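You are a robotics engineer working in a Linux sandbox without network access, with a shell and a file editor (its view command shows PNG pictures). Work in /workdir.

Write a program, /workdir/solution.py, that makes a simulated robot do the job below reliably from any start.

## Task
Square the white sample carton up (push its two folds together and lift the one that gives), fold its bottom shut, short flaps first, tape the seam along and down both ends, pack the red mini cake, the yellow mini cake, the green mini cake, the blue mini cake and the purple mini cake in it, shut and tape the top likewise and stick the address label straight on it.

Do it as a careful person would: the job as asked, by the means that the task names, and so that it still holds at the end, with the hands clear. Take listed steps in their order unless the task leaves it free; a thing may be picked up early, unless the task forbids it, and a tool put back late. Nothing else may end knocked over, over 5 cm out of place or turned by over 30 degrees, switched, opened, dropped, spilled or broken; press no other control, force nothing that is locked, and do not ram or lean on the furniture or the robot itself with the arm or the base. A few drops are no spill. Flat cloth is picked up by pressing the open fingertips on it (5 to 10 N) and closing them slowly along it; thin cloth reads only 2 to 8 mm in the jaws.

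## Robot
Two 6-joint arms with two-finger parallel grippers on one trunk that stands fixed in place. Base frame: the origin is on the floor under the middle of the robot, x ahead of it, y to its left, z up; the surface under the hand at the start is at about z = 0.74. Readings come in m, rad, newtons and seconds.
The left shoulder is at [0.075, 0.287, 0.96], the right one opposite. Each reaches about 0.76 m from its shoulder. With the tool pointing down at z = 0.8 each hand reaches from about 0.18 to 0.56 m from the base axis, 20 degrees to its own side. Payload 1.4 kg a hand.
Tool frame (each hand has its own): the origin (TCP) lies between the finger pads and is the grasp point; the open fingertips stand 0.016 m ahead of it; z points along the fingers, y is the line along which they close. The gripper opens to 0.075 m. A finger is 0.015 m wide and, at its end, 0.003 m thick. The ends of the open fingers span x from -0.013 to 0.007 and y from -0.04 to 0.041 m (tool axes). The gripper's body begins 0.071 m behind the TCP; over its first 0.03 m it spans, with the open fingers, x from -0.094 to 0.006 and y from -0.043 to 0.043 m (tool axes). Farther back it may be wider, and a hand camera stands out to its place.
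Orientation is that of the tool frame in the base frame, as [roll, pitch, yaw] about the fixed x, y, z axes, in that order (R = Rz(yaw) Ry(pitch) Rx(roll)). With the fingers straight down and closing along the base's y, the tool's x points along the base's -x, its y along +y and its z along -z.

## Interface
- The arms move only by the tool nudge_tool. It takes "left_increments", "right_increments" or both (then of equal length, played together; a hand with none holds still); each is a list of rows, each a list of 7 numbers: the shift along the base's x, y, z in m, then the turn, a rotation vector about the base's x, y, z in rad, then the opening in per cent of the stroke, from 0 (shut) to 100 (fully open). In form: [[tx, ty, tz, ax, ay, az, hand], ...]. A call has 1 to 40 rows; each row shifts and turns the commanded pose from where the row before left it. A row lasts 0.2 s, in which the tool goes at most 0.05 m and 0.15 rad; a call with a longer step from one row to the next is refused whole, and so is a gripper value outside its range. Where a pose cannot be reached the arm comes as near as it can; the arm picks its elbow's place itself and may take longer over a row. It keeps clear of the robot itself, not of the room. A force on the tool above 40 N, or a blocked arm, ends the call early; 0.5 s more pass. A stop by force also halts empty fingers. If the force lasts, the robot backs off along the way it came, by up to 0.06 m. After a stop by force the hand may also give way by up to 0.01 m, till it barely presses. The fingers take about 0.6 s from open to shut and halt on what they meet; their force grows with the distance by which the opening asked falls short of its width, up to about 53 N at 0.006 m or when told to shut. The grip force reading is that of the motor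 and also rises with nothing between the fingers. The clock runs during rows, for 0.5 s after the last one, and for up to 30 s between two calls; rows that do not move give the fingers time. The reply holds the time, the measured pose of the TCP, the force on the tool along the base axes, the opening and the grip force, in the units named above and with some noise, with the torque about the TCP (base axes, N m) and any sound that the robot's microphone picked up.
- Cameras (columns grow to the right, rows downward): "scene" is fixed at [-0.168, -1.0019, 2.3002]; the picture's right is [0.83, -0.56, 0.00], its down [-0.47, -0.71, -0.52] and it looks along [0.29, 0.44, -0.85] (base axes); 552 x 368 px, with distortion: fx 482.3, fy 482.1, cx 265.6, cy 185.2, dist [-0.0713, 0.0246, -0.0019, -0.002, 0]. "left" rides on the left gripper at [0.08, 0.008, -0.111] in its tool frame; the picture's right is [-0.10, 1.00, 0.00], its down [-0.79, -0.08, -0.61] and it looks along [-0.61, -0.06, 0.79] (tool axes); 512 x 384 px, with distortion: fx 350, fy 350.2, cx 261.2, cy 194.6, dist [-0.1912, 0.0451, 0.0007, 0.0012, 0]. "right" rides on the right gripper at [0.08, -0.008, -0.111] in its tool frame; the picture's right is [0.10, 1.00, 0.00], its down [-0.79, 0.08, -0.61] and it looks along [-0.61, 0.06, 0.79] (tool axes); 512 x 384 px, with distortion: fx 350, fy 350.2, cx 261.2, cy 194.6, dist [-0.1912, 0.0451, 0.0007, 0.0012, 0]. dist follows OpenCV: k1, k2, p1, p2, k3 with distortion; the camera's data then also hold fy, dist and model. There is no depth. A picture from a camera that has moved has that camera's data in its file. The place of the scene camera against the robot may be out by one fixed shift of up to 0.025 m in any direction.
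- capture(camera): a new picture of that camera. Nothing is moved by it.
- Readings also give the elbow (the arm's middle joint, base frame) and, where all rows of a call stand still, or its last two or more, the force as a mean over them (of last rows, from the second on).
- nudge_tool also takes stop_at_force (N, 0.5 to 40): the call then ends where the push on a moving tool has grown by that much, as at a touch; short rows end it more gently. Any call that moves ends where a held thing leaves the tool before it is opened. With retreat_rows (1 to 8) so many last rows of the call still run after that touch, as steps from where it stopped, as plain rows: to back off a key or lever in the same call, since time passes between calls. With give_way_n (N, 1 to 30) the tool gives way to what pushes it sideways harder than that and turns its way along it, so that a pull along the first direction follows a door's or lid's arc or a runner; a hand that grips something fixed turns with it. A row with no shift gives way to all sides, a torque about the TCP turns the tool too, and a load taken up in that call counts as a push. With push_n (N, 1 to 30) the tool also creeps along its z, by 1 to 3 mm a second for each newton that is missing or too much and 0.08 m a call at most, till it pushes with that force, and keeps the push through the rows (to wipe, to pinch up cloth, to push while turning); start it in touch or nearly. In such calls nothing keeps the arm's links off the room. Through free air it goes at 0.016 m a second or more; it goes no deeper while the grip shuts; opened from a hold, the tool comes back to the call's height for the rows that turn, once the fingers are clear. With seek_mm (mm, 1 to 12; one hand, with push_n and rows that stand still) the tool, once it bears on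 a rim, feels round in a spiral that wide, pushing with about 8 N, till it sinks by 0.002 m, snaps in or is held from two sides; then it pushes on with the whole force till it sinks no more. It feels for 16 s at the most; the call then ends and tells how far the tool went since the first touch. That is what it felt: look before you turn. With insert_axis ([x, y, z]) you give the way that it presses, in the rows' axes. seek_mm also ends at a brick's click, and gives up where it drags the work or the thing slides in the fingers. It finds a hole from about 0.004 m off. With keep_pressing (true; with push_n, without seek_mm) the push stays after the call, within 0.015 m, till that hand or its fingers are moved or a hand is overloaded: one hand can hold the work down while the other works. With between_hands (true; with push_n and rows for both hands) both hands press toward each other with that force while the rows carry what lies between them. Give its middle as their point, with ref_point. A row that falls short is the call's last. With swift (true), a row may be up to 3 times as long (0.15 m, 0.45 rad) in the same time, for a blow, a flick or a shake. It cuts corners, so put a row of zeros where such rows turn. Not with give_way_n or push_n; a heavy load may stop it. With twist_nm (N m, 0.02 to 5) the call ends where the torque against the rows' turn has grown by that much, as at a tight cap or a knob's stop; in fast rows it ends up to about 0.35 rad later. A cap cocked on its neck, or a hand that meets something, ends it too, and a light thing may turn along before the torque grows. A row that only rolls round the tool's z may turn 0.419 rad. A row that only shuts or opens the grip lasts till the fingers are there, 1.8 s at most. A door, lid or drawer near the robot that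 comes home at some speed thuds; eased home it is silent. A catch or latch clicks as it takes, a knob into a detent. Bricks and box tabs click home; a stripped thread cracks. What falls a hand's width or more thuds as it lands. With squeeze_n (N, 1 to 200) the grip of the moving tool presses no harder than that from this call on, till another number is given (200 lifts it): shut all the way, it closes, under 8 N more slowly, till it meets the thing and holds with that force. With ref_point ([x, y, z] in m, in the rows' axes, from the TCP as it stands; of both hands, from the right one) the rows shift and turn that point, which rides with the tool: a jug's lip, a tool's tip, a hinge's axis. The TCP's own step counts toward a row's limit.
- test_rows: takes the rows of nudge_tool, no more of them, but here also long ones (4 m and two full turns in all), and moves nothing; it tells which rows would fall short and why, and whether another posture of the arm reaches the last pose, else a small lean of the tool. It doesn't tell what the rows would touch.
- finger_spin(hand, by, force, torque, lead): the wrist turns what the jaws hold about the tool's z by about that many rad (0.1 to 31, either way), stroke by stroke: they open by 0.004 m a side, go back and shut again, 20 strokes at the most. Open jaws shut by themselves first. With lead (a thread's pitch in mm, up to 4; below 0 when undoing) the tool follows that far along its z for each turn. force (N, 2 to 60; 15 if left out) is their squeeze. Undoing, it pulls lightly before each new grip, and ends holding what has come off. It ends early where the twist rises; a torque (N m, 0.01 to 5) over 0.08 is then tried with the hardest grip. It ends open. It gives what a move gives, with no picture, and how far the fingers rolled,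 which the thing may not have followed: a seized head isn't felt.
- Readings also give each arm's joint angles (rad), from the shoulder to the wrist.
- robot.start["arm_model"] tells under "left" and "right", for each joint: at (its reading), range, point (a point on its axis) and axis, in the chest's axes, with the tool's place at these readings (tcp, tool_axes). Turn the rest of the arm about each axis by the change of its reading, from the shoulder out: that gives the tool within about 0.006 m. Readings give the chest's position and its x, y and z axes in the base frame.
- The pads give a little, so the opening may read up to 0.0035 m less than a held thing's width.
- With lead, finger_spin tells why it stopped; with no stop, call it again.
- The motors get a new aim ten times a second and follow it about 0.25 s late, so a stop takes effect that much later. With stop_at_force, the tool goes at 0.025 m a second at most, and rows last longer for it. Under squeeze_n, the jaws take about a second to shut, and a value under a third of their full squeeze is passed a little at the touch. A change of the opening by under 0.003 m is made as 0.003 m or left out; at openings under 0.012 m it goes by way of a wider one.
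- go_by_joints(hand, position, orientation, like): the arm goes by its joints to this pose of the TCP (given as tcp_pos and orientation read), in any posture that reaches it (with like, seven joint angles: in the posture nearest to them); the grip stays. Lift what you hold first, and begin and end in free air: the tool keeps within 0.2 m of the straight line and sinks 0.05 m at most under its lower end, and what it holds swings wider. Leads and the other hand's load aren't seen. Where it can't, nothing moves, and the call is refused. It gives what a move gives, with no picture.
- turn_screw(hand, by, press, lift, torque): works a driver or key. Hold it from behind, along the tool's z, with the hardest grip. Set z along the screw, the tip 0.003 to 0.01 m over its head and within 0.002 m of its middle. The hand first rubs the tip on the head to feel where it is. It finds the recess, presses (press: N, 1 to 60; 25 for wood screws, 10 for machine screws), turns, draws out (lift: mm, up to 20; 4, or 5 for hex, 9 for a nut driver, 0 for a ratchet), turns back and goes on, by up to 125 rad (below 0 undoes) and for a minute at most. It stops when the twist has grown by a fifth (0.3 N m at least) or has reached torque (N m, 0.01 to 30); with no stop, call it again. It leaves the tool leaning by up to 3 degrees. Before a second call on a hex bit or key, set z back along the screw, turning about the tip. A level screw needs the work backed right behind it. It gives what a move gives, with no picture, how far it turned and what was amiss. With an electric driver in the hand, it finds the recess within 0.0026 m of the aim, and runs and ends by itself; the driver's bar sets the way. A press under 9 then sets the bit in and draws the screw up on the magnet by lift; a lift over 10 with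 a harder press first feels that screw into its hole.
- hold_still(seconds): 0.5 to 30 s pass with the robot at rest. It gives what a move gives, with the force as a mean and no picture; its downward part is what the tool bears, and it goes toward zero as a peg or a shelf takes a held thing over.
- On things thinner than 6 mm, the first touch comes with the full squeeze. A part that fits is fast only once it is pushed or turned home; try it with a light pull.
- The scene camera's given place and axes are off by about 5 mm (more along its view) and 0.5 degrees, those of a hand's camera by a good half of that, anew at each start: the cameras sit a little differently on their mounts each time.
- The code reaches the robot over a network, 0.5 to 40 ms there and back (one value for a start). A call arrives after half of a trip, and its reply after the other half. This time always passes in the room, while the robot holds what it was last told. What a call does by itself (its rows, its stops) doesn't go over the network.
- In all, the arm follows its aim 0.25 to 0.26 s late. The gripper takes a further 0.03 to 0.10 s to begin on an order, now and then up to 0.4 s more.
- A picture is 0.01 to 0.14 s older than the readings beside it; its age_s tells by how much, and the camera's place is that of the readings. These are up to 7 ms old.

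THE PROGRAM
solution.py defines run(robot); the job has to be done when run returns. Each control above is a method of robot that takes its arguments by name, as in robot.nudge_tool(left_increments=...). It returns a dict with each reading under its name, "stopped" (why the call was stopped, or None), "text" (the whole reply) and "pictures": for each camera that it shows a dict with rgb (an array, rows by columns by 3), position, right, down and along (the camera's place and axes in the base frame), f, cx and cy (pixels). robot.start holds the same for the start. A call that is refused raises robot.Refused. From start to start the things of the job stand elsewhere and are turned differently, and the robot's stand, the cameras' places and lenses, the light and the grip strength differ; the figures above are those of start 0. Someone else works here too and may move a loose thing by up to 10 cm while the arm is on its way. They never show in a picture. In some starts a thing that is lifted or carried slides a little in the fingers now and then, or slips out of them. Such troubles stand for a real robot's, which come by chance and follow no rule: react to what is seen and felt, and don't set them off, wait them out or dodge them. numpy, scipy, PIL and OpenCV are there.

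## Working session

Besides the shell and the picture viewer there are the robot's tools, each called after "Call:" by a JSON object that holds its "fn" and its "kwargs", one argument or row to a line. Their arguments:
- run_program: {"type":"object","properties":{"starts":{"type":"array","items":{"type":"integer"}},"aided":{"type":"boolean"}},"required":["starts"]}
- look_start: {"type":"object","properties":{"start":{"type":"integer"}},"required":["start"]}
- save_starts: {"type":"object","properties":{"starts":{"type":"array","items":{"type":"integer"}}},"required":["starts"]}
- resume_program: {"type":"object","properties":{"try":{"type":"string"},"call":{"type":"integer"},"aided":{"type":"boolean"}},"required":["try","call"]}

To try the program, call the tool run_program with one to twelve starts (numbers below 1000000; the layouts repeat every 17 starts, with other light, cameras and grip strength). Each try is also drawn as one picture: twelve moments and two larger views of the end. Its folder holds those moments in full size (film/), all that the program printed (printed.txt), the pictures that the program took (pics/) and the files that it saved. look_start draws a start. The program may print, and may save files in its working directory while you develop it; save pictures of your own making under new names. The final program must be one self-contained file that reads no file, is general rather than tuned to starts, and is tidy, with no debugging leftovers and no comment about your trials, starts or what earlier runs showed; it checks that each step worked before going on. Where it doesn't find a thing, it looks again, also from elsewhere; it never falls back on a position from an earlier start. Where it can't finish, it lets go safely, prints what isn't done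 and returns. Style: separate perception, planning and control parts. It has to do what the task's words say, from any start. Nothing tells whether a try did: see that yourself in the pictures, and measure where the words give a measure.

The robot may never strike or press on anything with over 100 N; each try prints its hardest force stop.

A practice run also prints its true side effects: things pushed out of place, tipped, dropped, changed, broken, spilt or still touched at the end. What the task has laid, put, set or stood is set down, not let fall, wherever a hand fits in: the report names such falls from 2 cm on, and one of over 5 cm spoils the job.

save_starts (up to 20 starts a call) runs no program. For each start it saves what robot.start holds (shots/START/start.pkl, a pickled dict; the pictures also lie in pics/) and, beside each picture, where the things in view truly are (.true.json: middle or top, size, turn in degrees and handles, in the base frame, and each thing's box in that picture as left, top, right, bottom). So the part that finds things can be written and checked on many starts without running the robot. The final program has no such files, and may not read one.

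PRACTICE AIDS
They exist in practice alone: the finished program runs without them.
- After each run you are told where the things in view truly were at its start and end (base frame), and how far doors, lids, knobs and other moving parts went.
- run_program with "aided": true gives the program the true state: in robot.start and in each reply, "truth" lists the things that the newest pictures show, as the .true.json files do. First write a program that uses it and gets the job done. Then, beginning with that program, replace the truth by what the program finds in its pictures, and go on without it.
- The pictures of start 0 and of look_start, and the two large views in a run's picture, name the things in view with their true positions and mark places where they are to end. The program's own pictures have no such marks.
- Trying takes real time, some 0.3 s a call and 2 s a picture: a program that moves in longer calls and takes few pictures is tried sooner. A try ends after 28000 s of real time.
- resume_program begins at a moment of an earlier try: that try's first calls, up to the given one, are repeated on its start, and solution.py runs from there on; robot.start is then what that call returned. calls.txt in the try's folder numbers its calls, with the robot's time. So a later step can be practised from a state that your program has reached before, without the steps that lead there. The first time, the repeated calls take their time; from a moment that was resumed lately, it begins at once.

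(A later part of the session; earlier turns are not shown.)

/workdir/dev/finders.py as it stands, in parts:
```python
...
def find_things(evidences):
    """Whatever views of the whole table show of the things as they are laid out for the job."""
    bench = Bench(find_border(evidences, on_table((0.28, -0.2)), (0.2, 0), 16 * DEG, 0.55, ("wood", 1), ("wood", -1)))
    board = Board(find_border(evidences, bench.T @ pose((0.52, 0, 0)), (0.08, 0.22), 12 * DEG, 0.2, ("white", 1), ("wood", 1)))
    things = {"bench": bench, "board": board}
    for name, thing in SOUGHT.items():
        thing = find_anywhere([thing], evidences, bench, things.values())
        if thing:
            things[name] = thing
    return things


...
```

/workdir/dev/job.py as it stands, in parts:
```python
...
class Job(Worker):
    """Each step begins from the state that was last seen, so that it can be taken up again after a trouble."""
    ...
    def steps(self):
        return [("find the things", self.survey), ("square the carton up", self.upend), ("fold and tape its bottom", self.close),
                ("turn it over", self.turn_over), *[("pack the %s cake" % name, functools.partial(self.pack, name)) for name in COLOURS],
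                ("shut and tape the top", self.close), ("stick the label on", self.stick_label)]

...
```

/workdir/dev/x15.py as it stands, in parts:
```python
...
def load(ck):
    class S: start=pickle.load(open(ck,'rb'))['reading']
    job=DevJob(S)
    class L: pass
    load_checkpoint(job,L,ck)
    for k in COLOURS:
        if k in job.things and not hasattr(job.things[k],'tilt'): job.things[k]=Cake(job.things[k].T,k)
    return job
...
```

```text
truly, at the end (base frame, m): white sample carton middle [0.463, -0.196, 0.742], turned -88.0 degrees; mini cake middle [0.514, 0.273, 0.76], turned 101.0 degrees; white sample carton inside top [0.418, -0.198, 0.828], turned -88.0 degrees; mini cake middle [0.694, -0.135, 0.76], turned 163.0 degrees; mini cake middle [0.533, 0.008, 0.76], turned -174.0 degrees; mini cake middle [0.452, 0.109, 0.76], turned -46.0 degrees; mini cake middle [0.412, 0.203, 0.76], turned 156.0 degrees; address label middle [0.631, 0.083, 0.815], turned -91.0 degrees; white sample carton back bottom flap middle [0.373, -0.369, 0.752], turned to 0.0 degrees (shut 90.0, open 0.0); white sample carton back wall middle [0.467, -0.366, 0.752], turned to 178.0 degrees (shut 90.0, open 0.0); white sample carton front bottom flap middle [0.369, -0.199, 0.742], turned to 0.0 degrees (shut 90.0, open 0.0)
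truly, parts that move: white sample carton back bottom flap turns from 90 (shut) to 0 (open) degrees: 0 at the start, 0 to 0 on the way, 0 at the end; white sample carton back wall turns from 90 (shut) to 0 (open) degrees: 178 at the start, 178 to 178 on the way, 178 at the end; white sample carton front bottom flap turns from 90 (shut) to 0 (open) degrees: 0 at the start, 0 to 0 on the way, 0 at the end; white sample carton back top flap turns from 90 (shut) to 0 (open) degrees: 0 at the start, 0 to 0 on the way, 0 at the end; white sample carton left bottom flap turns from 90 (shut) to 0 (open) degrees: 0 at the start, 0 to 0 on the way, 0 at the end; white sample carton left wall turns from 90 (shut) to 0 (open) degrees: 2 at the start, 2 to 2 on the way, 2 at the end; white sample carton left top flap turns from 90 (shut) to 0 (open) degrees: 0 at the start, 0 to 0 on the way, 0 at the end; white sample carton front top flap turns from 90 (shut) to 0 (open) degrees: 0 at the start, 0 to 0 on the way, 0 at the end
Trouble: 'list' object has no attribute 'moved_to'.
Trouble: 'list' object has no attribute 'moved_to'.
Trouble: 'list' object has no attribute 'moved_to'.
Trouble: 'list' object has no attribute 'moved_to'.
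Trouble: 'list' object has no attribute 'moved_to'.
Trouble: 'list' object has no attribute 'moved_to'.
Not done: find the things; square the carton up; fold and tape its bottom; turn it over; pack the red cake; pack the yellow cake; pack the green cake; pack the blue cake; pack the purple cake; shut and tape the top; stick the label on.

start 5023: the program ran to its end; ended at 364 s after 366 calls; force stops 0; side effects: none; picture: runs/120_start5023/film.png
truly, at the start (base frame, m): mini cake middle [0.322, 0.082, 0.76], turned -167.0 degrees; white sample carton inside top [0.355, -0.318, 0.828], turned -112.0 degrees; mini cake middle [0.431, 0.119, 0.76], turned -127.0 degrees; mini cake middle [0.339, -0.095, 0.76], turned -124.0 degrees; mini cake middle [0.41, 0.03, 0.76], turned -85.0 degrees; mini cake middle [0.506, -0.151, 0.76], turned 79.0 degrees; address label middle [0.577, 0.021, 0.815], turned -122.0 degrees; white sample carton left bottom flap middle [0.327, -0.268, 0.749], turned to 0.0 degrees (shut 90.0, open 0.0); white sample carton front bottom flap middle [0.31, -0.299, 0.742], turned to 0.0 degrees (shut 90.0, open 0.0); white sample carton left wall middle [0.41, -0.302, 0.749], turned to 2.0 degrees (shut 90.0, open 0.0); white sample carton back bottom flap middle [0.245, -0.456, 0.752], turned to 0.0 degrees (shut 90.0, open 0.0); white sample carton left top flap middle [0.493, -0.336, 0.749], turned to 0.0 degrees (shut 90.0, open 0.0); white sample carton front top flap middle [0.483, -0.37, 0.742], turned to 0.0 degrees (shut 90.0, open 0.0); white sample carton back wall middle [0.332, -0.492, 0.752], turned to 178.0 degrees (shut 90.0, open 0.0); white sample carton right bottom flap middle [0.235, -0.49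, 0.745], turned to -0.0 degrees (shut 90.0, open 0.0); white sample carton right wall middle [0.318, -0.525, 0.745], turned to 2.0 degrees (shut 90.0, open 0.0)
truly, at the end (base frame, m): mini cake middle [0.322, 0.082, 0.76], turned -167.0 degrees; white sample carton inside top [0.355, -0.318, 0.828], turned -112.0 degrees; mini cake middle [0.431, 0.119, 0.76], turned -127.0 degrees; mini cake middle [0.339, -0.095, 0.76], turned -124.0 degrees; mini cake middle [0.41, 0.03, 0.76], turned -85.0 degrees; mini cake middle [0.506, -0.151, 0.76], turned 79.0 degrees; address label middle [0.577, 0.021, 0.815], turned -122.0 degrees; white sample carton back bottom flap middle [0.245, -0.456, 0.752], turned to 0.0 degrees (shut 90.0, open 0.0); white sample carton right bottom flap middle [0.235, -0.49, 0.745], turned to -0.0 degrees (shut 90.0, open 0.0); white sample carton back wall middle [0.332, -0.492, 0.752], turned to 178.0 degrees (shut 90.0, open 0.0); white sample carton right wall middle [0.318, -0.525, 0.745], turned to 2.0 degrees (shut 90.0, open 0.0); white sample carton front bottom flap middle [0.31, -0.299, 0.742], turned to 0.0 degrees (shut 90.0, open 0.0); white sample carton back top flap middle [0.419, -0.527, 0.752], turned to 0.0 degrees (shut 90.0, open 0.0); white sample carton left bottom flap middle [0.327, -0.268, 0.749], turned to 0.0 degrees (shut 90.0, open 0.0); white sample carton left wall middle [0.41, -0.302, 0.749], turned to 2.0 degrees (shut 90.0, open 0.0); white sample carton front top flap middle [0.483, -0.37, 0.742], turned to 0.0 degrees (shut 90.0, open 0.0)
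truly, parts that move: white sample carton left bottom flap turns from 90 (shut) to 0 (open) degrees: 0 at the start, 0 to 0 on the way, 0 at the end; white sample carton front bottom flap turns from 90 (shut) to 0 (open) degrees: 0 at the start, 0 to 0 on the way, 0 at the end; white sample carton left wall turns from 90 (shut) to 0 (open) degrees: 2 at the start, 2 to 2 on the way, 2 at the end; white sample carton back bottom flap turns from 90 (shut) to 0 (open) degrees: 0 at the start, 0 to 0 on the way, 0 at the end; white sample carton left top flap turns from 90 (shut) to 0 (open) degrees: 0 at the start, 0 to 0 on the way, 0 at the end; white sample carton front top flap turns from 90 (shut) to 0 (open) degrees: 0 at the start, 0 to 0 on the way, 0 at the end; white sample carton back wall turns from 90 (shut) to 0 (open) degrees: 178 at the start, 178 to 178 on the way, 178 at the end; white sample carton right bottom flap turns from 90 (shut) to 0 (open) degrees: -0 at the start, -0 to -0 on the way, -0 at the end
Trouble: 'list' object has no attribute 'moved_to'.
Trouble: 'list' object has no attribute 'moved_to'.
Trouble: 'list' object has no attribute 'moved_to'.
Trouble: 'list' object has no attribute 'moved_to'.
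Trouble: 'list' object has no attribute 'moved_to'.
Trouble: 'list' object has no attribute 'moved_to'.
Not done: find the things; square the carton up; fold and tape its bottom; turn it over; pack the red cake; pack the yellow cake; pack the green cake; pack the blue cake; pack the purple cake; shut and tape the top; stick the label on.

start 5024: the program ran to its end; ended at 354 s after 361 calls; force stops 0; side effects: none; picture: runs/120_start5024/film.png
truly, at the start (base frame, m): white sample carton middle [0.408, -0.235, 0.742], turned -82.0 degrees; mini cake middle [0.455, 0.237, 0.76], turned 4.0 degrees; white sample carton inside top [0.364, -0.242, 0.828], turned -82.0 degrees; mini cake middle [0.386, 0.041, 0.76], turned -41.0 degrees; mini cake middle [0.357, -0.054, 0.76], turned -102.0 degrees; mini cake middle [0.361, 0.155, 0.76], turned -80.0 degrees; mini cake middle [0.557, -0.014, 0.76], turned 79.0 degrees; address label middle [0.567, 0.132, 0.815], turned -62.0 degrees; white sample carton left bottom flap middle [0.314, -0.213, 0.749], turned to 0.0 degrees (shut 90.0, open 0.0); white sample carton left wall middle [0.404, -0.201, 0.749], turned to 2.0 degrees (shut 90.0, open 0.0); white sample carton front bottom flap middle [0.315, -0.248, 0.742], turned to 0.0 degrees (shut 90.0, open 0.0); white sample carton left top flap middle [0.493, -0.188, 0.749], turned to 0.0 degrees (shut 90.0, open 0.0); white sample carton front top flap middle [0.501, -0.223, 0.742], turned to 0.0 degrees (shut 90.0, open 0.0); white sample carton back bottom flap middle [0.339, -0.417, 0.752], turned to 0.0 degrees (shut 90.0, open 0.0); white sample carton back wall middle [0.432, -0.404, 0.752], turned to 178.0 degrees (shut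 90.0, open 0.0); white sample carton back top flap middle [0.525, -0.391, 0.752], turned to 0.0 degrees (shut 90.0, open 0.0)
truly, at the end (base frame, m): white sample carton middle [0.408, -0.235, 0.742], turned -82.0 degrees; mini cake middle [0.455, 0.237, 0.76], turned 4.0 degrees; white sample carton inside top [0.364, -0.242, 0.828], turned -82.0 degrees; mini cake middle [0.386, 0.041, 0.76], turned -41.0 degrees; mini cake middle [0.357, -0.054, 0.76], turned -102.0 degrees; mini cake middle [0.361, 0.155, 0.76], turned -80.0 degrees; mini cake middle [0.557, -0.014, 0.76], turned 79.0 degrees; address label middle [0.567, 0.132, 0.815], turned -62.0 degrees; white sample carton back bottom flap middle [0.339, -0.417, 0.752], turned to 0.0 degrees (shut 90.0, open 0.0); white sample carton right bottom flap middle [0.347, -0.451, 0.745], turned to -0.0 degrees (shut 90.0, open 0.0); white sample carton back wall middle [0.432, -0.404, 0.752], turned to 178.0 degrees (shut 90.0, open 0.0); white sample carton right wall middle [0.437, -0.439, 0.745], turned to 2.0 degrees (shut 90.0, open 0.0); white sample carton front bottom flap middle [0.315, -0.248, 0.742], turned to 0.0 degrees (shut 90.0, open 0.0); white sample carton left bottom flap middle [0.314, -0.213, 0.749], turned to 0.0 degrees (shut 90.0, open 0.0); white sample carton back top flap middle [0.525, -0.391, 0.752], turned to 0.0 degrees (shut 90.0, open 0.0); white sample carton right top flap middle [0.526, -0.426, 0.745], turned to -0.0 degrees (shut 90.0, open 0.0)
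truly, parts that move: white sample carton left bottom flap turns from 90 (shut) to 0 (open) degrees: 0 at the start, 0 to 0 on the way, 0 at the end; white sample carton left wall turns from 90 (shut) to 0 (open) degrees: 2 at the start, 2 to 2 on the way, 2 at the end; white sample carton front bottom flap turns from 90 (shut) to 0 (open) degrees: 0 at the start, 0 to 0 on the way, 0 at the end; white sample carton left top flap turns from 90 (shut) to 0 (open) degrees: 0 at the start, 0 to 0 on the way, 0 at the end; white sample carton front top flap turns from 90 (shut) to 0 (open) degrees: 0 at the start, 0 to 0 on the way, 0 at the end; white sample carton back bottom flap turns from 90 (shut) to 0 (open) degrees: 0 at the start, 0 to 0 on the way, 0 at the end; white sample carton back wall turns from 90 (shut) to 0 (open) degrees: 178 at the start, 178 to 178 on the way, 178 at the end; white sample carton back top flap turns from 90 (shut) to 0 (open) degrees: 0 at the start, 0 to 0 on the way, 0 at the end
Trouble: 'list' object has no attribute 'moved_to'.
Trouble: 'list' object has no attribute 'moved_to'.
Trouble: 'list' object has no attribute 'moved_to'.
Trouble: 'list' object has no attribute 'moved_to'.
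Trouble: 'list' object has no attribute 'moved_to'.
Trouble: 'list' object has no attribute 'moved_to'.
Not done: find the things; square the carton up; fold and tape its bottom; turn it over; pack the red cake; pack the yellow cake; pack the green cake; pack the blue cake; pack the purple cake; shut and tape the top; stick the label on.

start 5025: the program ran to its end; ended at 347 s after 366 calls; force stops 0; side effects: none; picture: runs/120_start5025/film.png
truly, at the start (base frame, m): white sample carton middle [0.434, -0.293, 0.742], turned -46.0 degrees; mini cake middle [0.266, 0.2, 0.76], turned 76.0 degrees; white sample carton inside top [0.402, -0.324, 0.828], turned -46.0 degrees; mini cake middle [0.264, 0.007, 0.76], turned 45.0 degrees; mini cake middle [0.364, -0.081, 0.76], turned -24.0 degrees; mini cake middle [0.468, 0.163, 0.76], turned 174.0 degrees; mini cake middle [0.428, 0.062, 0.76], turned -34.0 degrees; address label middle [0.558, 0.041, 0.815], turned -101.0 degrees; white sample carton left wall middle [0.409, -0.268, 0.749], turned to 2.0 degrees (shut 90.0, open 0.0); white sample carton left bottom flap middle [0.345, -0.331, 0.749], turned to 0.0 degrees (shut 90.0, open 0.0); white sample carton left top flap middle [0.474, -0.206, 0.749], turned to 0.0 degrees (shut 90.0, open 0.0); white sample carton front bottom flap middle [0.366, -0.359, 0.742], turned to 0.0 degrees (shut 90.0, open 0.0); white sample carton front top flap middle [0.501, -0.228, 0.742], turned to 0.0 degrees (shut 90.0, open 0.0); label feeder middle [0.584, 0.036, 0.777], turned -101.0 degrees; white sample carton back wall middle [0.552, -0.415, 0.752], turned to 178.0 degrees (shut 90.0, open 0.0)
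truly, at the end (base frame, m): mini cake middle [0.266, 0.2, 0.76], turned 76.0 degrees; white sample carton inside top [0.402, -0.324, 0.828], turned -46.0 degrees; mini cake middle [0.264, 0.007, 0.76], turned 45.0 degrees; mini cake middle [0.364, -0.081, 0.76], turned -24.0 degrees; mini cake middle [0.468, 0.163, 0.76], turned 174.0 degrees; mini cake middle [0.428, 0.062, 0.76], turned -34.0 degrees; address label middle [0.558, 0.041, 0.815], turned -101.0 degrees; white sample carton left bottom flap middle [0.345, -0.331, 0.749], turned to 0.0 degrees (shut 90.0, open 0.0); white sample carton front bottom flap middle [0.366, -0.359, 0.742], turned to 0.0 degrees (shut 90.0, open 0.0); white sample carton left wall middle [0.409, -0.268, 0.749], turned to 2.0 degrees (shut 90.0, open 0.0); white sample carton back bottom flap middle [0.485, -0.481, 0.752], turned to 0.0 degrees (shut 90.0, open 0.0); white sample carton back wall middle [0.552, -0.415, 0.752], turned to 178.0 degrees (shut 90.0, open 0.0)
truly, parts that move: white sample carton left wall turns from 90 (shut) to 0 (open) degrees: 2 at the start, 2 to 2 on the way, 2 at the end; white sample carton left bottom flap turns from 90 (shut) to 0 (open) degrees: 0 at the start, 0 to 0 on the way, 0 at the end; white sample carton left top flap turns from 90 (shut) to 0 (open) degrees: 0 at the start, 0 to 0 on the way, 0 at the end; white sample carton front bottom flap turns from 90 (shut) to 0 (open) degrees: 0 at the start, 0 to 0 on the way, 0 at the end; white sample carton front top flap turns from 90 (shut) to 0 (open) degrees: 0 at the start, 0 to 0 on the way, 0 at the end; white sample carton back wall turns from 90 (shut) to 0 (open) degrees: 178 at the start, 178 to 178 on the way, 178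 at the end; white sample carton back bottom flap turns from 90 (shut) to 0 (open) degrees: 0 at the start, 0 to 0 on the way, 0 at the end; white sample carton back top flap turns from 90 (shut) to 0 (open) degrees: 0 at the start, 0 to 0 on the way, 0 at the end
Trouble: 'list' object has no attribute 'moved_to'.
Trouble: 'list' object has no attribute 'moved_to'.
Trouble: 'list' object has no attribute 'moved_to'.
Trouble: 'list' object has no attribute 'moved_to'.
Trouble: 'list' object has no attribute 'moved_to'.
Trouble: 'list' object has no attribute 'moved_to'.
Not done: find the things; square the carton up; fold and tape its bottom; turn it over; pack the red cake; pack the yellow cake; pack the green cake; pack the blue cake; pack the purple cake; shut and tape the top; stick the label on.

start 5026: the program ran to its end; ended at 367 s after 366 calls; force stops 0; side effects: none; picture: runs/120_start5026/film.png
truly, at the start (base frame, m): mini cake middle [0.452, 0.166, 0.76], turned 175.0 degrees; white sample carton inside top [0.521, -0.252, 0.828], turned -117.0 degrees; mini cake middle [0.383, -0.078, 0.76], turned -116.0 degrees; mini cake middle [0.544, 0.041, 0.76], turned -102.0 degrees; mini cake middle [0.542, 0.13, 0.76], turned 67.0 degrees; mini cake middle [0.503, -0.052, 0.76], turned -178.0 degrees; address label middle [0.657, 0.004, 0.815], turned -111.0 degrees; white sample carton front bottom flap middle [0.477, -0.229, 0.742], turned to 0.0 degrees (shut 90.0, open 0.0); white sample carton left bottom flap middle [0.496, -0.2, 0.749], turned to 0.0 degrees (shut 90.0, open 0.0); white sample carton back bottom flap middle [0.4, -0.381, 0.752], turned to 0.0 degrees (shut 90.0, open 0.0); white sample carton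 right bottom flap middle [0.388, -0.414, 0.745], turned to -0.0 degrees (shut 90.0, open 0.0); white sample carton left wall middle [0.576, -0.24, 0.749], turned to 2.0 degrees (shut 90.0, open 0.0); white sample carton back wall middle [0.484, -0.423, 0.752], turned to 178.0 degrees (shut 90.0, open 0.0); white sample carton right wall middle [0.468, -0.455, 0.745], turned to 2.0 degrees (shut 90.0, open 0.0); white sample carton left top flap middle [0.656, -0.281, 0.749], turned to 0.0 degrees (shut 90.0, open 0.0); white sample carton front top flap middle [0.644, -0.314, 0.742], turned to 0.0 degrees (shut 90.0, open 0.0)
truly, at the end (base frame, m): white sample carton middle [0.56, -0.272, 0.742], turned -117.0 degrees; mini cake middle [0.452, 0.166, 0.76], turned 175.0 degrees; white sample carton inside top [0.521, -0.252, 0.828], turned -117.0 degrees; mini cake middle [0.383, -0.078, 0.76], turned -116.0 degrees; mini cake middle [0.544, 0.041, 0.76], turned -102.0 degrees; mini cake middle [0.542, 0.13, 0.76], turned 67.0 degrees; mini cake middle [0.503, -0.052, 0.76], turned -178.0 degrees; address label middle [0.657, 0.004, 0.815], turned -111.0 degrees; white sample carton right bottom flap middle [0.388, -0.414, 0.745], turned to -0.0 degrees (shut 90.0, open 0.0); white sample carton back bottom flap middle [0.4, -0.381, 0.752], turned to 0.0 degrees (shut 90.0, open 0.0); white sample carton right wall middle [0.468, -0.455, 0.745], turned to 2.0 degrees (shut 90.0, open 0.0); white sample carton back wall middle [0.484, -0.423, 0.752], turned to 178.0 degrees (shut 90.0, open 0.0)
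truly, parts that move: white sample carton front bottom flap turns from 90 (shut) to 0 (open) degrees: 0 at the start, 0 to 0 on the way, 0 at the end; white sample carton left bottom flap turns from 90 (shut) to 0 (open) degrees: 0 at the start, 0 to 0 on the way, 0 at the end; white sample carton back bottom flap turns from 90 (shut) to 0 (open) degrees: 0 at the start, 0 to 0 on the way, 0 at the end; white sample carton right bottom flap turns from 90 (shut) to 0 (open) degrees: -0 at the start, -0 to -0 on the way, -0 at the end; white sample carton left wall turns from 90 (shut) to 0 (open) degrees: 2 at the start, 2 to 2 on the way, 2 at the end; white sample carton back wall turns from 90 (shut) to 0 (open) degrees: 178 at the start, 178 to 178 on the way, 178 at the end; white sample carton right wall turns from 90 (shut) to 0 (open) degrees: 2 at the start, 2 to 2 on the way, 2 at the end; white sample carton left top flap turns from 90 (shut) to 0 (open) degrees: 0 at the start, 0 to 0 on the way, 0 at the end
Trouble: 'list' object has no attribute 'moved_to'.
Trouble: 'list' object has no attribute 'moved_to'.
Trouble: 'list' object has no attribute 'moved_to'.
Trouble: 'list' object has no attribute 'moved_to'.
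Trouble: 'list' object has no attribute 'moved_to'.
Trouble: 'list' object has no attribute 'moved_to'.
Not done: find the things; square the carton up; fold and tape its bottom; turn it over; pack the red cake; pack the yellow cake; pack the green cake; pack the blue cake; pack the purple cake; shut and tape the top; stick the label on.

start 5027: the program ran to its end; ended at 365 s after 366 calls; force stops 0; side effects: none; picture: runs/120_start5027/film.png
truly, at the start (base frame, m): white sample carton middle [0.446, -0.323, 0.742], turned -95.0 degrees; mini cake middle [0.437, 0.052, 0.76], turned 58.0 degrees; white sample carton inside top [0.402, -0.319, 0.828], turned -95.0 degrees; mini cake middle [0.365, -0.042, 0.76], turned -45.0 degrees; mini cake middle [0.357, -0.129, 0.76], turned -105.0 degrees; mini cake middle [0.522, 0.063, 0.76], turned 106.0 degrees; mini cake middle [0.452, -0.155, 0.76], turned -154.0 degrees; address label middle [0.603, -0.071, 0.815], turned -95.0 degrees; white sample carton left bottom flap middle [0.359, -0.281, 0.749], turned to 0.0 degrees (shut 90.0, open 0.0); white sample carton front bottom flap middle [0.352, -0.315, 0.742], turned to 0.0 degrees (shut 90.0, open 0.0); white sample carton left wall middle [0.449, -0.288, 0.749], turned to 2.0 degrees (shut 90.0, open 0.0); white sample carton left top flap middle [0.539, -0.296, 0.749], turned to 0.0 degrees (shut 90.0, open 0.0); white sample carton front top flap middle [0.539, -0.331, 0.742], turned to 0.0 degrees (shut 90.0, open 0.0); white sample carton back bottom flap middle [0.338, -0.485, 0.752], turned to 0.0 degrees (shut 90.0, open 0.0); white sample carton back wall middle [0.432, -0.492, 0.752], turned to 178.0 degrees (shut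 90.0, open 0.0); label feeder middle [0.629, -0.073, 0.777], turned -95.0 degrees
truly, at the end (base frame, m): mini cake middle [0.437, 0.052, 0.76], turned 58.0 degrees; white sample carton inside top [0.402, -0.319, 0.828], turned -95.0 degrees; mini cake middle [0.365, -0.042, 0.76], turned -45.0 degrees; mini cake middle [0.357, -0.129, 0.76], turned -105.0 degrees; mini cake middle [0.522, 0.063, 0.76], turned 106.0 degrees; mini cake middle [0.452, -0.155, 0.76], turned -154.0 degrees; address label middle [0.603, -0.071, 0.815], turned -95.0 degrees; white sample carton back bottom flap middle [0.338, -0.485, 0.752], turned to 0.0 degrees (shut 90.0, open 0.0); white sample carton back wall middle [0.432, -0.492, 0.752], turned to 178.0 degrees (shut 90.0, open 0.0); white sample carton front bottom flap middle [0.352, -0.315, 0.742], turned to 0.0 degrees (shut 90.0, open 0.0); white sample carton left bottom flap middle [0.359, -0.281, 0.749], turned to 0.0 degrees (shut 90.0, open 0.0); white sample carton left wall middle [0.449, -0.288, 0.749], turned to 2.0 degrees (shut 90.0, open 0.0); white sample carton back top flap middle [0.525, -0.5, 0.752], turned to 0.0 degrees (shut 90.0, open 0.0)
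truly, parts that move: white sample carton left bottom flap turns from 90 (shut) to 0 (open) degrees: 0 at the start, 0 to 0 on the way, 0 at the end; white sample carton front bottom flap turns from 90 (shut) to 0 (open) degrees: 0 at the start, 0 to 0 on the way, 0 at the end; white sample carton left wall turns from 90 (shut) to 0 (open) degrees: 2 at the start, 2 to 2 on the way, 2 at the end; white sample carton left top flap turns from 90 (shut) to 0 (open) degrees: 0 at the start, 0 to 0 on the way, 0 at the end; white sample carton front top flap turns from 90 (shut) to 0 (open) degrees: 0 at the start, 0 to 0 on the way, 0 at the end; white sample carton back bottom flap turns from 90 (shut) to 0 (open) degrees: 0 at the start, 0 to 0 on the way, 0 at the end; white sample carton back wall turns from 90 (shut) to 0 (open) degrees: 178 at the start, 178 to 178 on the way, 178 at the end; white sample carton back top flap turns from 90 (shut) to 0 (open) degrees: 0 at the start, 0 to 0 on the way, 0 at the end
Trouble: 'list' object has no attribute 'moved_to'.
Trouble: 'list' object has no attribute 'moved_to'.
Trouble: 'list' object has no attribute 'moved_to'.
Trouble: 'list' object has no attribute 'moved_to'.
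Trouble: 'list' object has no attribute 'moved_to'.
Trouble: 'list' object has no attribute 'moved_to'.
Not done: find the things; square the carton up; fold and tape its bottom; turn it over; pack the red cake; pack the yellow cake; pack the green cake; pack the blue cake; pack the purple cake; shut and tape the top; stick the label on.

start 5028: the program ran to its end; ended at 347 s after 366 calls; force stops 0; side effects: none; picture: runs/120_start5028/film.png
truly, at the start (base frame, m): white sample carton middle [0.473, -0.188, 0.742], turned -48.0 degrees; mini cake middle [0.328, 0.249, 0.76], turned -118.0 degrees; white sample carton inside top [0.44, -0.218, 0.828], turned -48.0 degrees; mini cake middle [0.347, 0.112, 0.76], turned -173.0 degrees; mini cake middle [0.371, -0.016, 0.76], turned -99.0 degrees; mini cake middle [0.434, 0.143, 0.76], turned -108.0 degrees; mini cake middle [0.534, 0.058, 0.76], turned 6.0 degrees; address label middle [0.604, 0.176, 0.815], turned -66.0 degrees; white sample carton left bottom flap middle [0.383, -0.222, 0.749], turned to 0.0 degrees (shut 90.0, open 0.0); white sample carton left wall middle [0.45, -0.162, 0.749], turned to 2.0 degrees (shut 90.0, open 0.0); white sample carton front bottom flap middle [0.403, -0.251, 0.742], turned to 0.0 degrees (shut 90.0, open 0.0); white sample carton left top flap middle [0.516, -0.101, 0.749], turned to 0.0 degrees (shut 90.0, open 0.0); white sample carton front top flap middle [0.543, -0.125, 0.742], turned to 0.0 degrees (shut 90.0, open 0.0); label feeder middle [0.627, 0.187, 0.777], turned -66.0 degrees; white sample carton back bottom flap middle [0.517, -0.377, 0.752], turned to 0.0 degrees (shut 90.0, open 0.0); white sample carton back wall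 middle [0.587, -0.314, 0.752], turned to 178.0 degrees (shut 90.0, open 0.0)
truly, at the end (base frame, m): white sample carton middle [0.473, -0.188, 0.742], turned -48.0 degrees; mini cake middle [0.328, 0.249, 0.76], turned -118.0 degrees; white sample carton inside top [0.44, -0.218, 0.828], turned -48.0 degrees; mini cake middle [0.347, 0.112, 0.76], turned -173.0 degrees; mini cake middle [0.371, -0.016, 0.76], turned -99.0 degrees; mini cake middle [0.434, 0.143, 0.76], turned -108.0 degrees; mini cake middle [0.534, 0.058, 0.76], turned 6.0 degrees; address label middle [0.604, 0.176, 0.815], turned -66.0 degrees; white sample carton front bottom flap middle [0.403, -0.251, 0.742], turned to 0.0 degrees (shut 90.0, open 0.0); white sample carton left bottom flap middle [0.383, -0.222, 0.749], turned to 0.0 degrees (shut 90.0, open 0.0); white sample carton back bottom flap middle [0.517, -0.377, 0.752], turned to 0.0 degrees (shut 90.0, open 0.0); white sample carton right bottom flap middle [0.544, -0.4, 0.745], turned to -0.0 degrees (shut 90.0, open 0.0)
truly, parts that move: white sample carton left bottom flap turns from 90 (shut) to 0 (open) degrees: 0 at the start, 0 to 0 on the way, 0 at the end; white sample carton left wall turns from 90 (shut) to 0 (open) degrees: 2 at the start, 2 to 2 on the way, 2 at the end; white sample carton front bottom flap turns from 90 (shut) to 0 (open) degrees: 0 at the start, 0 to 0 on the way, 0 at the end; white sample carton left top flap turns from 90 (shut) to 0 (open) degrees: 0 at the start, 0 to 0 on the way, 0 at the end; white sample carton front top flap turns from 90 (shut) to 0 (open) degrees: 0 at the start, 0 to 0 on the way, 0 at the end; white sample carton back bottom flap turns from 90 (shut) to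 0 (open) degrees: 0 at the start, 0 to 0 on the way, 0 at the end; white sample carton back wall turns from 90 (shut) to 0 (open) degrees: 178 at the start, 178 to 178 on the way, 178 at the end; white sample carton back top flap turns from 90 (shut) to 0 (open) degrees: 0 at the start, 0 to 0 on the way, 0 at the end
Trouble: 'list' object has no attribute 'moved_to'.
Trouble: 'list' object has no attribute 'moved_to'.
Trouble: 'list' object has no attribute 'moved_to'.
Trouble: 'list' object has no attribute 'moved_to'.
Trouble: 'list' object has no attribute 'moved_to'.
Trouble: 'list' object has no attribute 'moved_to'.
Not done: find the things; square the carton up; fold and tape its bottom; turn it over; pack the red cake; pack the yellow cake; pack the green cake; pack the blue cake; pack the purple cake; shut and tape the top; stick the label on.
```

```bash
cd /workdir/dev; sed -i 's/find_anywhere(\[thing\], evidences, bench, things.values())/find_anywhere(thing, evidences, bench, things.values())/' finders.py; ./py build.py /workdir/tmp/final_121.py; cp ../tmp/final_121.py ../solution.py; rm -rf old/v120; mkdir -p old/v121; cp geometry.py things.py views.py finders.py planning.py search.py plans.py control.py mover.py worker.py job.py old/v121/; grep -n "find_anywhere\|spot_cake\|is_free\|inside_blocks\|packed_cakes\|reach_down\|lift_cake\|\.flaws\|\.packed\b\|Cake(" ../solution.py | cut -c1-170
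cat > x29.py <<'E'
"""the built file on a recorded run: survey, then its cake finders"""
import importlib.util, rec, numpy as np, ast, builtins, symtable
spec=importlib.util.spec_from_file_location('sol','/workdir/solution.py'); S=importlib.util.module_from_spec(spec); spec.loader.exec_module(S)
def walk(t):
    for s in t.get_symbols():
        if s.is_global() and s.is_referenced() and not hasattr(S,s.get_name()) and not hasattr(builtins,s.get_name()): print('UNDEFINED',s.get_name())
    for c in t.get_children(): walk(c)
walk(symtable.symtable(open('/workdir/solution.py').read(),'s','exec'))
L=rec.load('096_355')
class Diverged(BaseException): pass
class Replay:
    start=L[0][3]; n=0; Refused=Exception
    def __getattr__(s,name):
        def f(**kw):
            s.n+=1
            if L[s.n][1]!=name: raise Diverged
            return L[s.n][3]
        return f
r=Replay(); job=S.Job(r)
try:
    for what,step in job.steps(): step(); print('ok',r.n,what,flush=True)
except Diverged: print('diverged at',r.n)
E
time timeout 280 ./py x29.py
```

```text
unused: []
twice: set() lines 3178 longest 161
548:class Cake(Thing):
565:        return Cake(self.foot, self.colour, tilt)
831:          **{colour: Cake(on_table((0, 0)), colour) for colour in COLOURS}}
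1034:    area, found = max((attitude_fit(Cake(pose(grid[tuple(place)] - 0.03 * EZ, cake.foot[:3, :3] @ rz(yaw * DEG)), cake.colour, tilt), evidences[k])
1145:def is_free(bench, others, points):
1149:def find_anywhere(thing, evidences, bench, others):
1151:    free = functools.partial(is_free, bench, others)
1159:def spot_cake(cake, evidences, bench, others):
1162:    votes = is_free(bench, others, grid) * sum(evidence.colour_at(cake.colour, grid) > 0 for evidence in evidences)
1164:    return Cake(on_table(grid.reshape(-1, 3)[amounts.argmax()]), cake.colour) if amounts.max() > 0.5 else None
1173:        thing = find_anywhere(thing, evidences, bench, things.values())
1807:def inside_blocks(carton, count):
1830:        without, touched = (("carton", name), inside_blocks(yielding, COLOURS.index(name))) if inside else ((name,), ())
1849:            plan = hand, inv(cake.T) @ cake.foot @ grips[i], T @ grips[j], Cake(T @ pose(R=frame(EZ, y=grips[j, :3, 1])), name, rests[i, j])
1865:    beside = inside_blocks(carton, number)
2379:                found = (spot_cake if name in COLOURS else find_anywhere)(thing, evidences, self.things["bench"], others)
2459:    def reach_down(self, hand, above, *path, **options):
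2540:        self.lift_cake(hand, name, grip, 0.07)
2542:    def lift_cake(self, hand, name, grip, height):
2569:            self.reach_down(hand, *path, stop_at_force=20)
2570:            self.lift_cake(hand, name, grip, 0.12)
2651:        self.packed = set()   # the cakes that the hand has set down in the carton
2652:        self.flaws = set()    # what has been left undone on the way
3068:            if name in self.packed:
3070:            self.things[name] = Cake(raised(self.carton.T, FLOOR), name)
3071:            self.flaws.add("pack the %s cake without letting it fall" % name)
3074:            self.flaws.add("stand the fallen %s cake on its spot" % name)
3081:        self.reach_down("right", above, low, there, raised(there, -0.004))
3084:        self.packed.add(name)
3174:    left_to_do = [what for what, _ in itertools.dropwhile(lambda step: job.attempt(step[1]), job.steps())] + sorted(job.flaws)
UNDEFINED colour
UNDEFINED p
UNDEFINED a
UNDEFINED r
UNDEFINED pitch
UNDEFINED flip
UNDEFINED lean
UNDEFINED slant
UNDEFINED along_handle
UNDEFINED angle
UNDEFINED axis
ok 51 find the things
diverged at 115
real	0m36.367s
user	0m43.523s
sys	0m1.120s
```

Call:
{"fn": "run_program", "kwargs": {
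  "starts": [5029,5030,5031,5032,5033,5034,5035,5036,5037,5038,5039,5040]
}}

```text
start 5029: the program ran to its end; ended at 1430 s after 817 calls; force stops 0; side effects: none; picture: runs/121_start5029/film.png
truly, at the start (base frame, m): white sample carton middle [0.502, -0.12, 0.742], turned -71.0 degrees; mini cake middle [0.448, 0.068, 0.76], turned 42.0 degrees; white sample carton inside top [0.46, -0.134, 0.828], turned -71.0 degrees; mini cake middle [0.576, 0.317, 0.76], turned 179.0 degrees; mini cake middle [0.387, 0.172, 0.76], turned -175.0 degrees; mini cake middle [0.41, 0.265, 0.76], turned 33.0 degrees; mini cake middle [0.536, 0.11, 0.76], turned -46.0 degrees; address label middle [0.689, 0.163, 0.815], turned -47.0 degrees; white sample carton left bottom flap middle [0.406, -0.115, 0.749], turned to 0.0 degrees (shut 90.0, open 0.0); white sample carton front bottom flap middle [0.413, -0.15, 0.742], turned to 0.0 degrees (shut 90.0, open 0.0); white sample carton left wall middle [0.491, -0.086, 0.749], turned to 2.0 degrees (shut 90.0, open 0.0); white sample carton back bottom flap middle [0.468, -0.311, 0.752], turned to 0.0 degrees (shut 90.0, open 0.0); white sample carton left top flap middle [0.576, -0.058, 0.749], turned to 0.0 degrees (shut 90.0, open 0.0); white sample carton front top flap middle [0.591, -0.09, 0.742], turned to 0.0 degrees (shut 90.0, open 0.0); white sample carton right bottom flap middle [0.483, -0.343, 0.745], turned to -0.0 degrees (shut 90.0, open 0.0); white sample carton back wall middle [0.557, -0.281, 0.752], turned to 178.0 degrees (shut 90.0, open 0.0)
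truly, at the end (base frame, m): white sample carton middle [0.527, -0.172, 0.792], turned -54.0 degrees; address label middle [0.445, -0.213, 0.845], turned -143.0 degrees; white sample carton back top flap middle [0.423, -0.251, 0.843], turned to 90.2 degrees (shut 90.0, open 0.0); white sample carton back wall middle [0.388, -0.277, 0.792], turned to 90.6 degrees (shut 90.0, open 0.0); white sample carton right top flap middle [0.504, -0.288, 0.839], turned to 90.0 degrees (shut 90.0, open 0.0); white sample carton left top flap middle [0.411, -0.161, 0.839], turned to 90.0 degrees (shut 90.0, open 0.0); white sample carton right wall middle [0.53, -0.323, 0.792], turned to 89.4 degrees (shut 90.0, open 0.0); white sample carton front top flap middle [0.492, -0.198, 0.843], turned to 90.2 degrees (shut 90.0, open 0.0); white sample carton left wall middle [0.385, -0.127, 0.792], turned to 89.4 degrees (shut 90.0, open 0.0)
truly, parts that move: white sample carton left bottom flap turns from 90 (shut) to 0 (open) degrees: 0 at the start, -0.2 to 104.8 on the way, 89.7 at the end; white sample carton front bottom flap turns from 90 (shut) to 0 (open) degrees: 0 at the start, -53.3 to 90.3 on the way, 90 at the end; white sample carton left wall turns from 90 (shut) to 0 (open) degrees: 2 at the start, 2 to 134.9 on the way, 89.4 at the end; white sample carton back bottom flap turns from 90 (shut) to 0 (open) degrees: 0 at the start, -51.8 to 90.3 on the way, 90 at the end; white sample carton left top flap turns from 90 (shut) to 0 (open) degrees: 0 at the start, -1 to 103.7 on the way, 90 at the end; white sample carton front top flap turns from 90 (shut) to 0 (open) degrees: 0 at the start, -43.2 to 90.3 on the way, 90.2 at the end; white sample carton right bottom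 flap turns from 90 (shut) to 0 (open) degrees: -0 at the start, -1.3 to 151.2 on the way, 89.7 at the end; white sample carton back wall turns from 90 (shut) to 0 (open) degrees: 178 at the start, 45.1 to 178 on the way, 90.6 at the end
Trouble: the tape gun has slid in the fingers.
The carton is packed, taped and labelled.

start 5030: the program ran to its end; ended at 1301 s after 726 calls; force stops 0; side effects: none; picture: runs/121_start5030/film.png
truly, at the start (base frame, m): white sample carton middle [0.312, -0.197, 0.742], turned -97.0 degrees; mini cake middle [0.332, 0.266, 0.76], turned -66.0 degrees; white sample carton inside top [0.268, -0.191, 0.828], turned -97.0 degrees; mini cake middle [0.253, -0.013, 0.76], turned -125.0 degrees; mini cake middle [0.227, 0.13, 0.76], turned 151.0 degrees; mini cake middle [0.362, 0.134, 0.76], turned -94.0 degrees; mini cake middle [0.359, 0.034, 0.76], turned -30.0 degrees; address label middle [0.463, 0.167, 0.815], turned -81.0 degrees; white sample carton left wall middle [0.316, -0.162, 0.749], turned to 2.0 degrees (shut 90.0, open 0.0); white sample carton left top flap middle [0.406, -0.173, 0.749], turned to 0.0 degrees (shut 90.0, open 0.0); white sample carton front top flap middle [0.405, -0.208, 0.742], turned to 0.0 degrees (shut 90.0, open 0.0); white sample carton left bottom flap middle [0.227, -0.151, 0.749], turned to 0.0 degrees (shut 90.0, open 0.0); white sample carton front bottom flap middle [0.219, -0.185, 0.742], turned to 0.0 degrees (shut 90.0, open 0.0); label feeder middle [0.489, 0.171, 0.777], turned -81.0 degrees; white sample carton back wall middle [0.291, -0.365, 0.752], turned to 178.0 degrees (shut 90.0, open 0.0); white sample carton back top flap middle [0.385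, -0.377, 0.752], turned to 0.0 degrees (shut 90.0, open 0.0)
truly, at the end (base frame, m): white sample carton middle [0.51, -0.173, 0.792], turned -55.0 degrees; address label middle [0.43, -0.207, 0.845], turned -143.0 degrees; white sample carton back top flap middle [0.403, -0.248, 0.843], turned to 90.2 degrees (shut 90.0, open 0.0); white sample carton back wall middle [0.368, -0.273, 0.792], turned to 90.0 degrees (shut 90.0, open 0.0); white sample carton right top flap middle [0.484, -0.287, 0.839], turned to 90.0 degrees (shut 90.0, open 0.0); white sample carton left top flap middle [0.394, -0.159, 0.839], turned to 90.0 degrees (shut 90.0, open 0.0); white sample carton right wall middle [0.509, -0.323, 0.792], turned to 90.0 degrees (shut 90.0, open 0.0); white sample carton front top flap middle [0.475, -0.198, 0.843], turned to 90.3 degrees (shut 90.0, open 0.0); red tape gun middle [0.509, -0.539, 0.769], turned 1.0 degrees; label feeder middle [0.489, 0.171, 0.777], turned -81.0 degrees
truly, parts that move: white sample carton left wall turns from 90 (shut) to 0 (open) degrees: 2 at the start, 2 to 134.9 on the way, 90 at the end; white sample carton left top flap turns from 90 (shut) to 0 (open) degrees: 0 at the start, -0.7 to 101.2 on the way, 90 at the end; white sample carton front top flap turns from 90 (shut) to 0 (open) degrees: 0 at the start, -52.4 to 90.3 on the way, 90.3 at the end; white sample carton left bottom flap turns from 90 (shut) to 0 (open) degrees: 0 at the start, -0.3 to 103.4 on the way, 89.7 at the end; white sample carton front bottom flap turns from 90 (shut) to 0 (open) degrees: 0 at the start, -52.9 to 90.3 on the way, 90 at the end; white sample carton back wall turns from 90 (shut) to 0 (open) degrees: 178 at the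 start, 45.1 to 178 on the way, 90 at the end; white sample carton back top flap turns from 90 (shut) to 0 (open) degrees: 0 at the start, -52.6 to 90.3 on the way, 90.2 at the end; white sample carton right wall turns from 90 (shut) to 0 (open) degrees: 2 at the start, 2 to 134.9 on the way, 90 at the end
The carton is packed, taped and labelled.

start 5031: the program ran to its end; ended at 1420 s after 777 calls; force stops 0; side effects: none; picture: runs/121_start5031/film.png
truly, at the start (base frame, m): white sample carton middle [0.49, -0.29, 0.742], turned -87.0 degrees; mini cake middle [0.456, 0.11, 0.76], turned -114.0 degrees; white sample carton inside top [0.446, -0.292, 0.828], turned -87.0 degrees; mini cake middle [0.398, -0.107, 0.76], turned -101.0 degrees; mini cake middle [0.483, 0.245, 0.76], turned -121.0 degrees; mini cake middle [0.393, 0.022, 0.76], turned -87.0 degrees; mini cake middle [0.512, -0.111, 0.76], turned 98.0 degrees; address label middle [0.589, 0.03, 0.815], turned -69.0 degrees; white sample carton left bottom flap middle [0.398, -0.26, 0.749], turned to 0.0 degrees (shut 90.0, open 0.0); white sample carton front bottom flap middle [0.396, -0.295, 0.742], turned to 0.0 degrees (shut 90.0, open 0.0); white sample carton left wall middle [0.488, -0.255, 0.749], turned to 2.0 degrees (shut 90.0, open 0.0); white sample carton back bottom flap middle [0.407, -0.465, 0.752], turned to 0.0 degrees (shut 90.0, open 0.0); white sample carton right bottom flap middle [0.413, -0.5, 0.745], turned to -0.0 degrees (shut 90.0, open 0.0); white sample carton left top flap middle [0.578, -0.249, 0.749], turned to 0.0 degrees (shut 90.0, open 0.0); white sample carton back wall middle [0.5, -0.459, 0.752], turned to 178.0 degrees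 (shut 90.0, open 0.0); white sample carton front top flap middle [0.584, -0.284, 0.742], turned to 0.0 degrees (shut 90.0, open 0.0)
truly, at the end (base frame, m): white sample carton middle [0.522, -0.166, 0.792], turned -53.0 degrees; address label middle [0.444, -0.206, 0.845], turned -142.0 degrees; white sample carton back top flap middle [0.418, -0.245, 0.843], turned to 90.2 degrees (shut 90.0, open 0.0); white sample carton back wall middle [0.383, -0.271, 0.792], turned to 90.0 degrees (shut 90.0, open 0.0); white sample carton right top flap middle [0.5, -0.281, 0.839], turned to 89.9 degrees (shut 90.0, open 0.0); white sample carton left top flap middle [0.405, -0.156, 0.839], turned to 89.9 degrees (shut 90.0, open 0.0); white sample carton right wall middle [0.526, -0.316, 0.792], turned to 90.0 degrees (shut 90.0, open 0.0); white sample carton front top flap middle [0.487, -0.192, 0.843], turned to 90.2 degrees (shut 90.0, open 0.0)
truly, parts that move: white sample carton left bottom flap turns from 90 (shut) to 0 (open) degrees: 0 at the start, 0 to 101.3 on the way, 89.7 at the end; white sample carton front bottom flap turns from 90 (shut) to 0 (open) degrees: 0 at the start, -53.5 to 90.3 on the way, 90 at the end; white sample carton left wall turns from 90 (shut) to 0 (open) degrees: 2 at the start, 2 to 135 on the way, 90 at the end; white sample carton back bottom flap turns from 90 (shut) to 0 (open) degrees: 0 at the start, -42.3 to 90.3 on the way, 90 at the end; white sample carton right bottom flap turns from 90 (shut) to 0 (open) degrees: -0 at the start, -0 to 150 on the way, 89.7 at the end; white sample carton left top flap turns from 90 (shut) to 0 (open) degrees: 0 at the start, 0 to 101.1 on the way, 89.9 at the end; white sample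 carton back wall turns from 90 (shut) to 0 (open) degrees: 178 at the start, 45 to 178 on the way, 90 at the end; white sample carton front top flap turns from 90 (shut) to 0 (open) degrees: 0 at the start, -51.8 to 90.3 on the way, 90.2 at the end
The carton is packed, taped and labelled.

start 5032: the program ran to its end; ended at 1073 s after 584 calls; force stops 0; side effects: none; picture: runs/121_start5032/film.png
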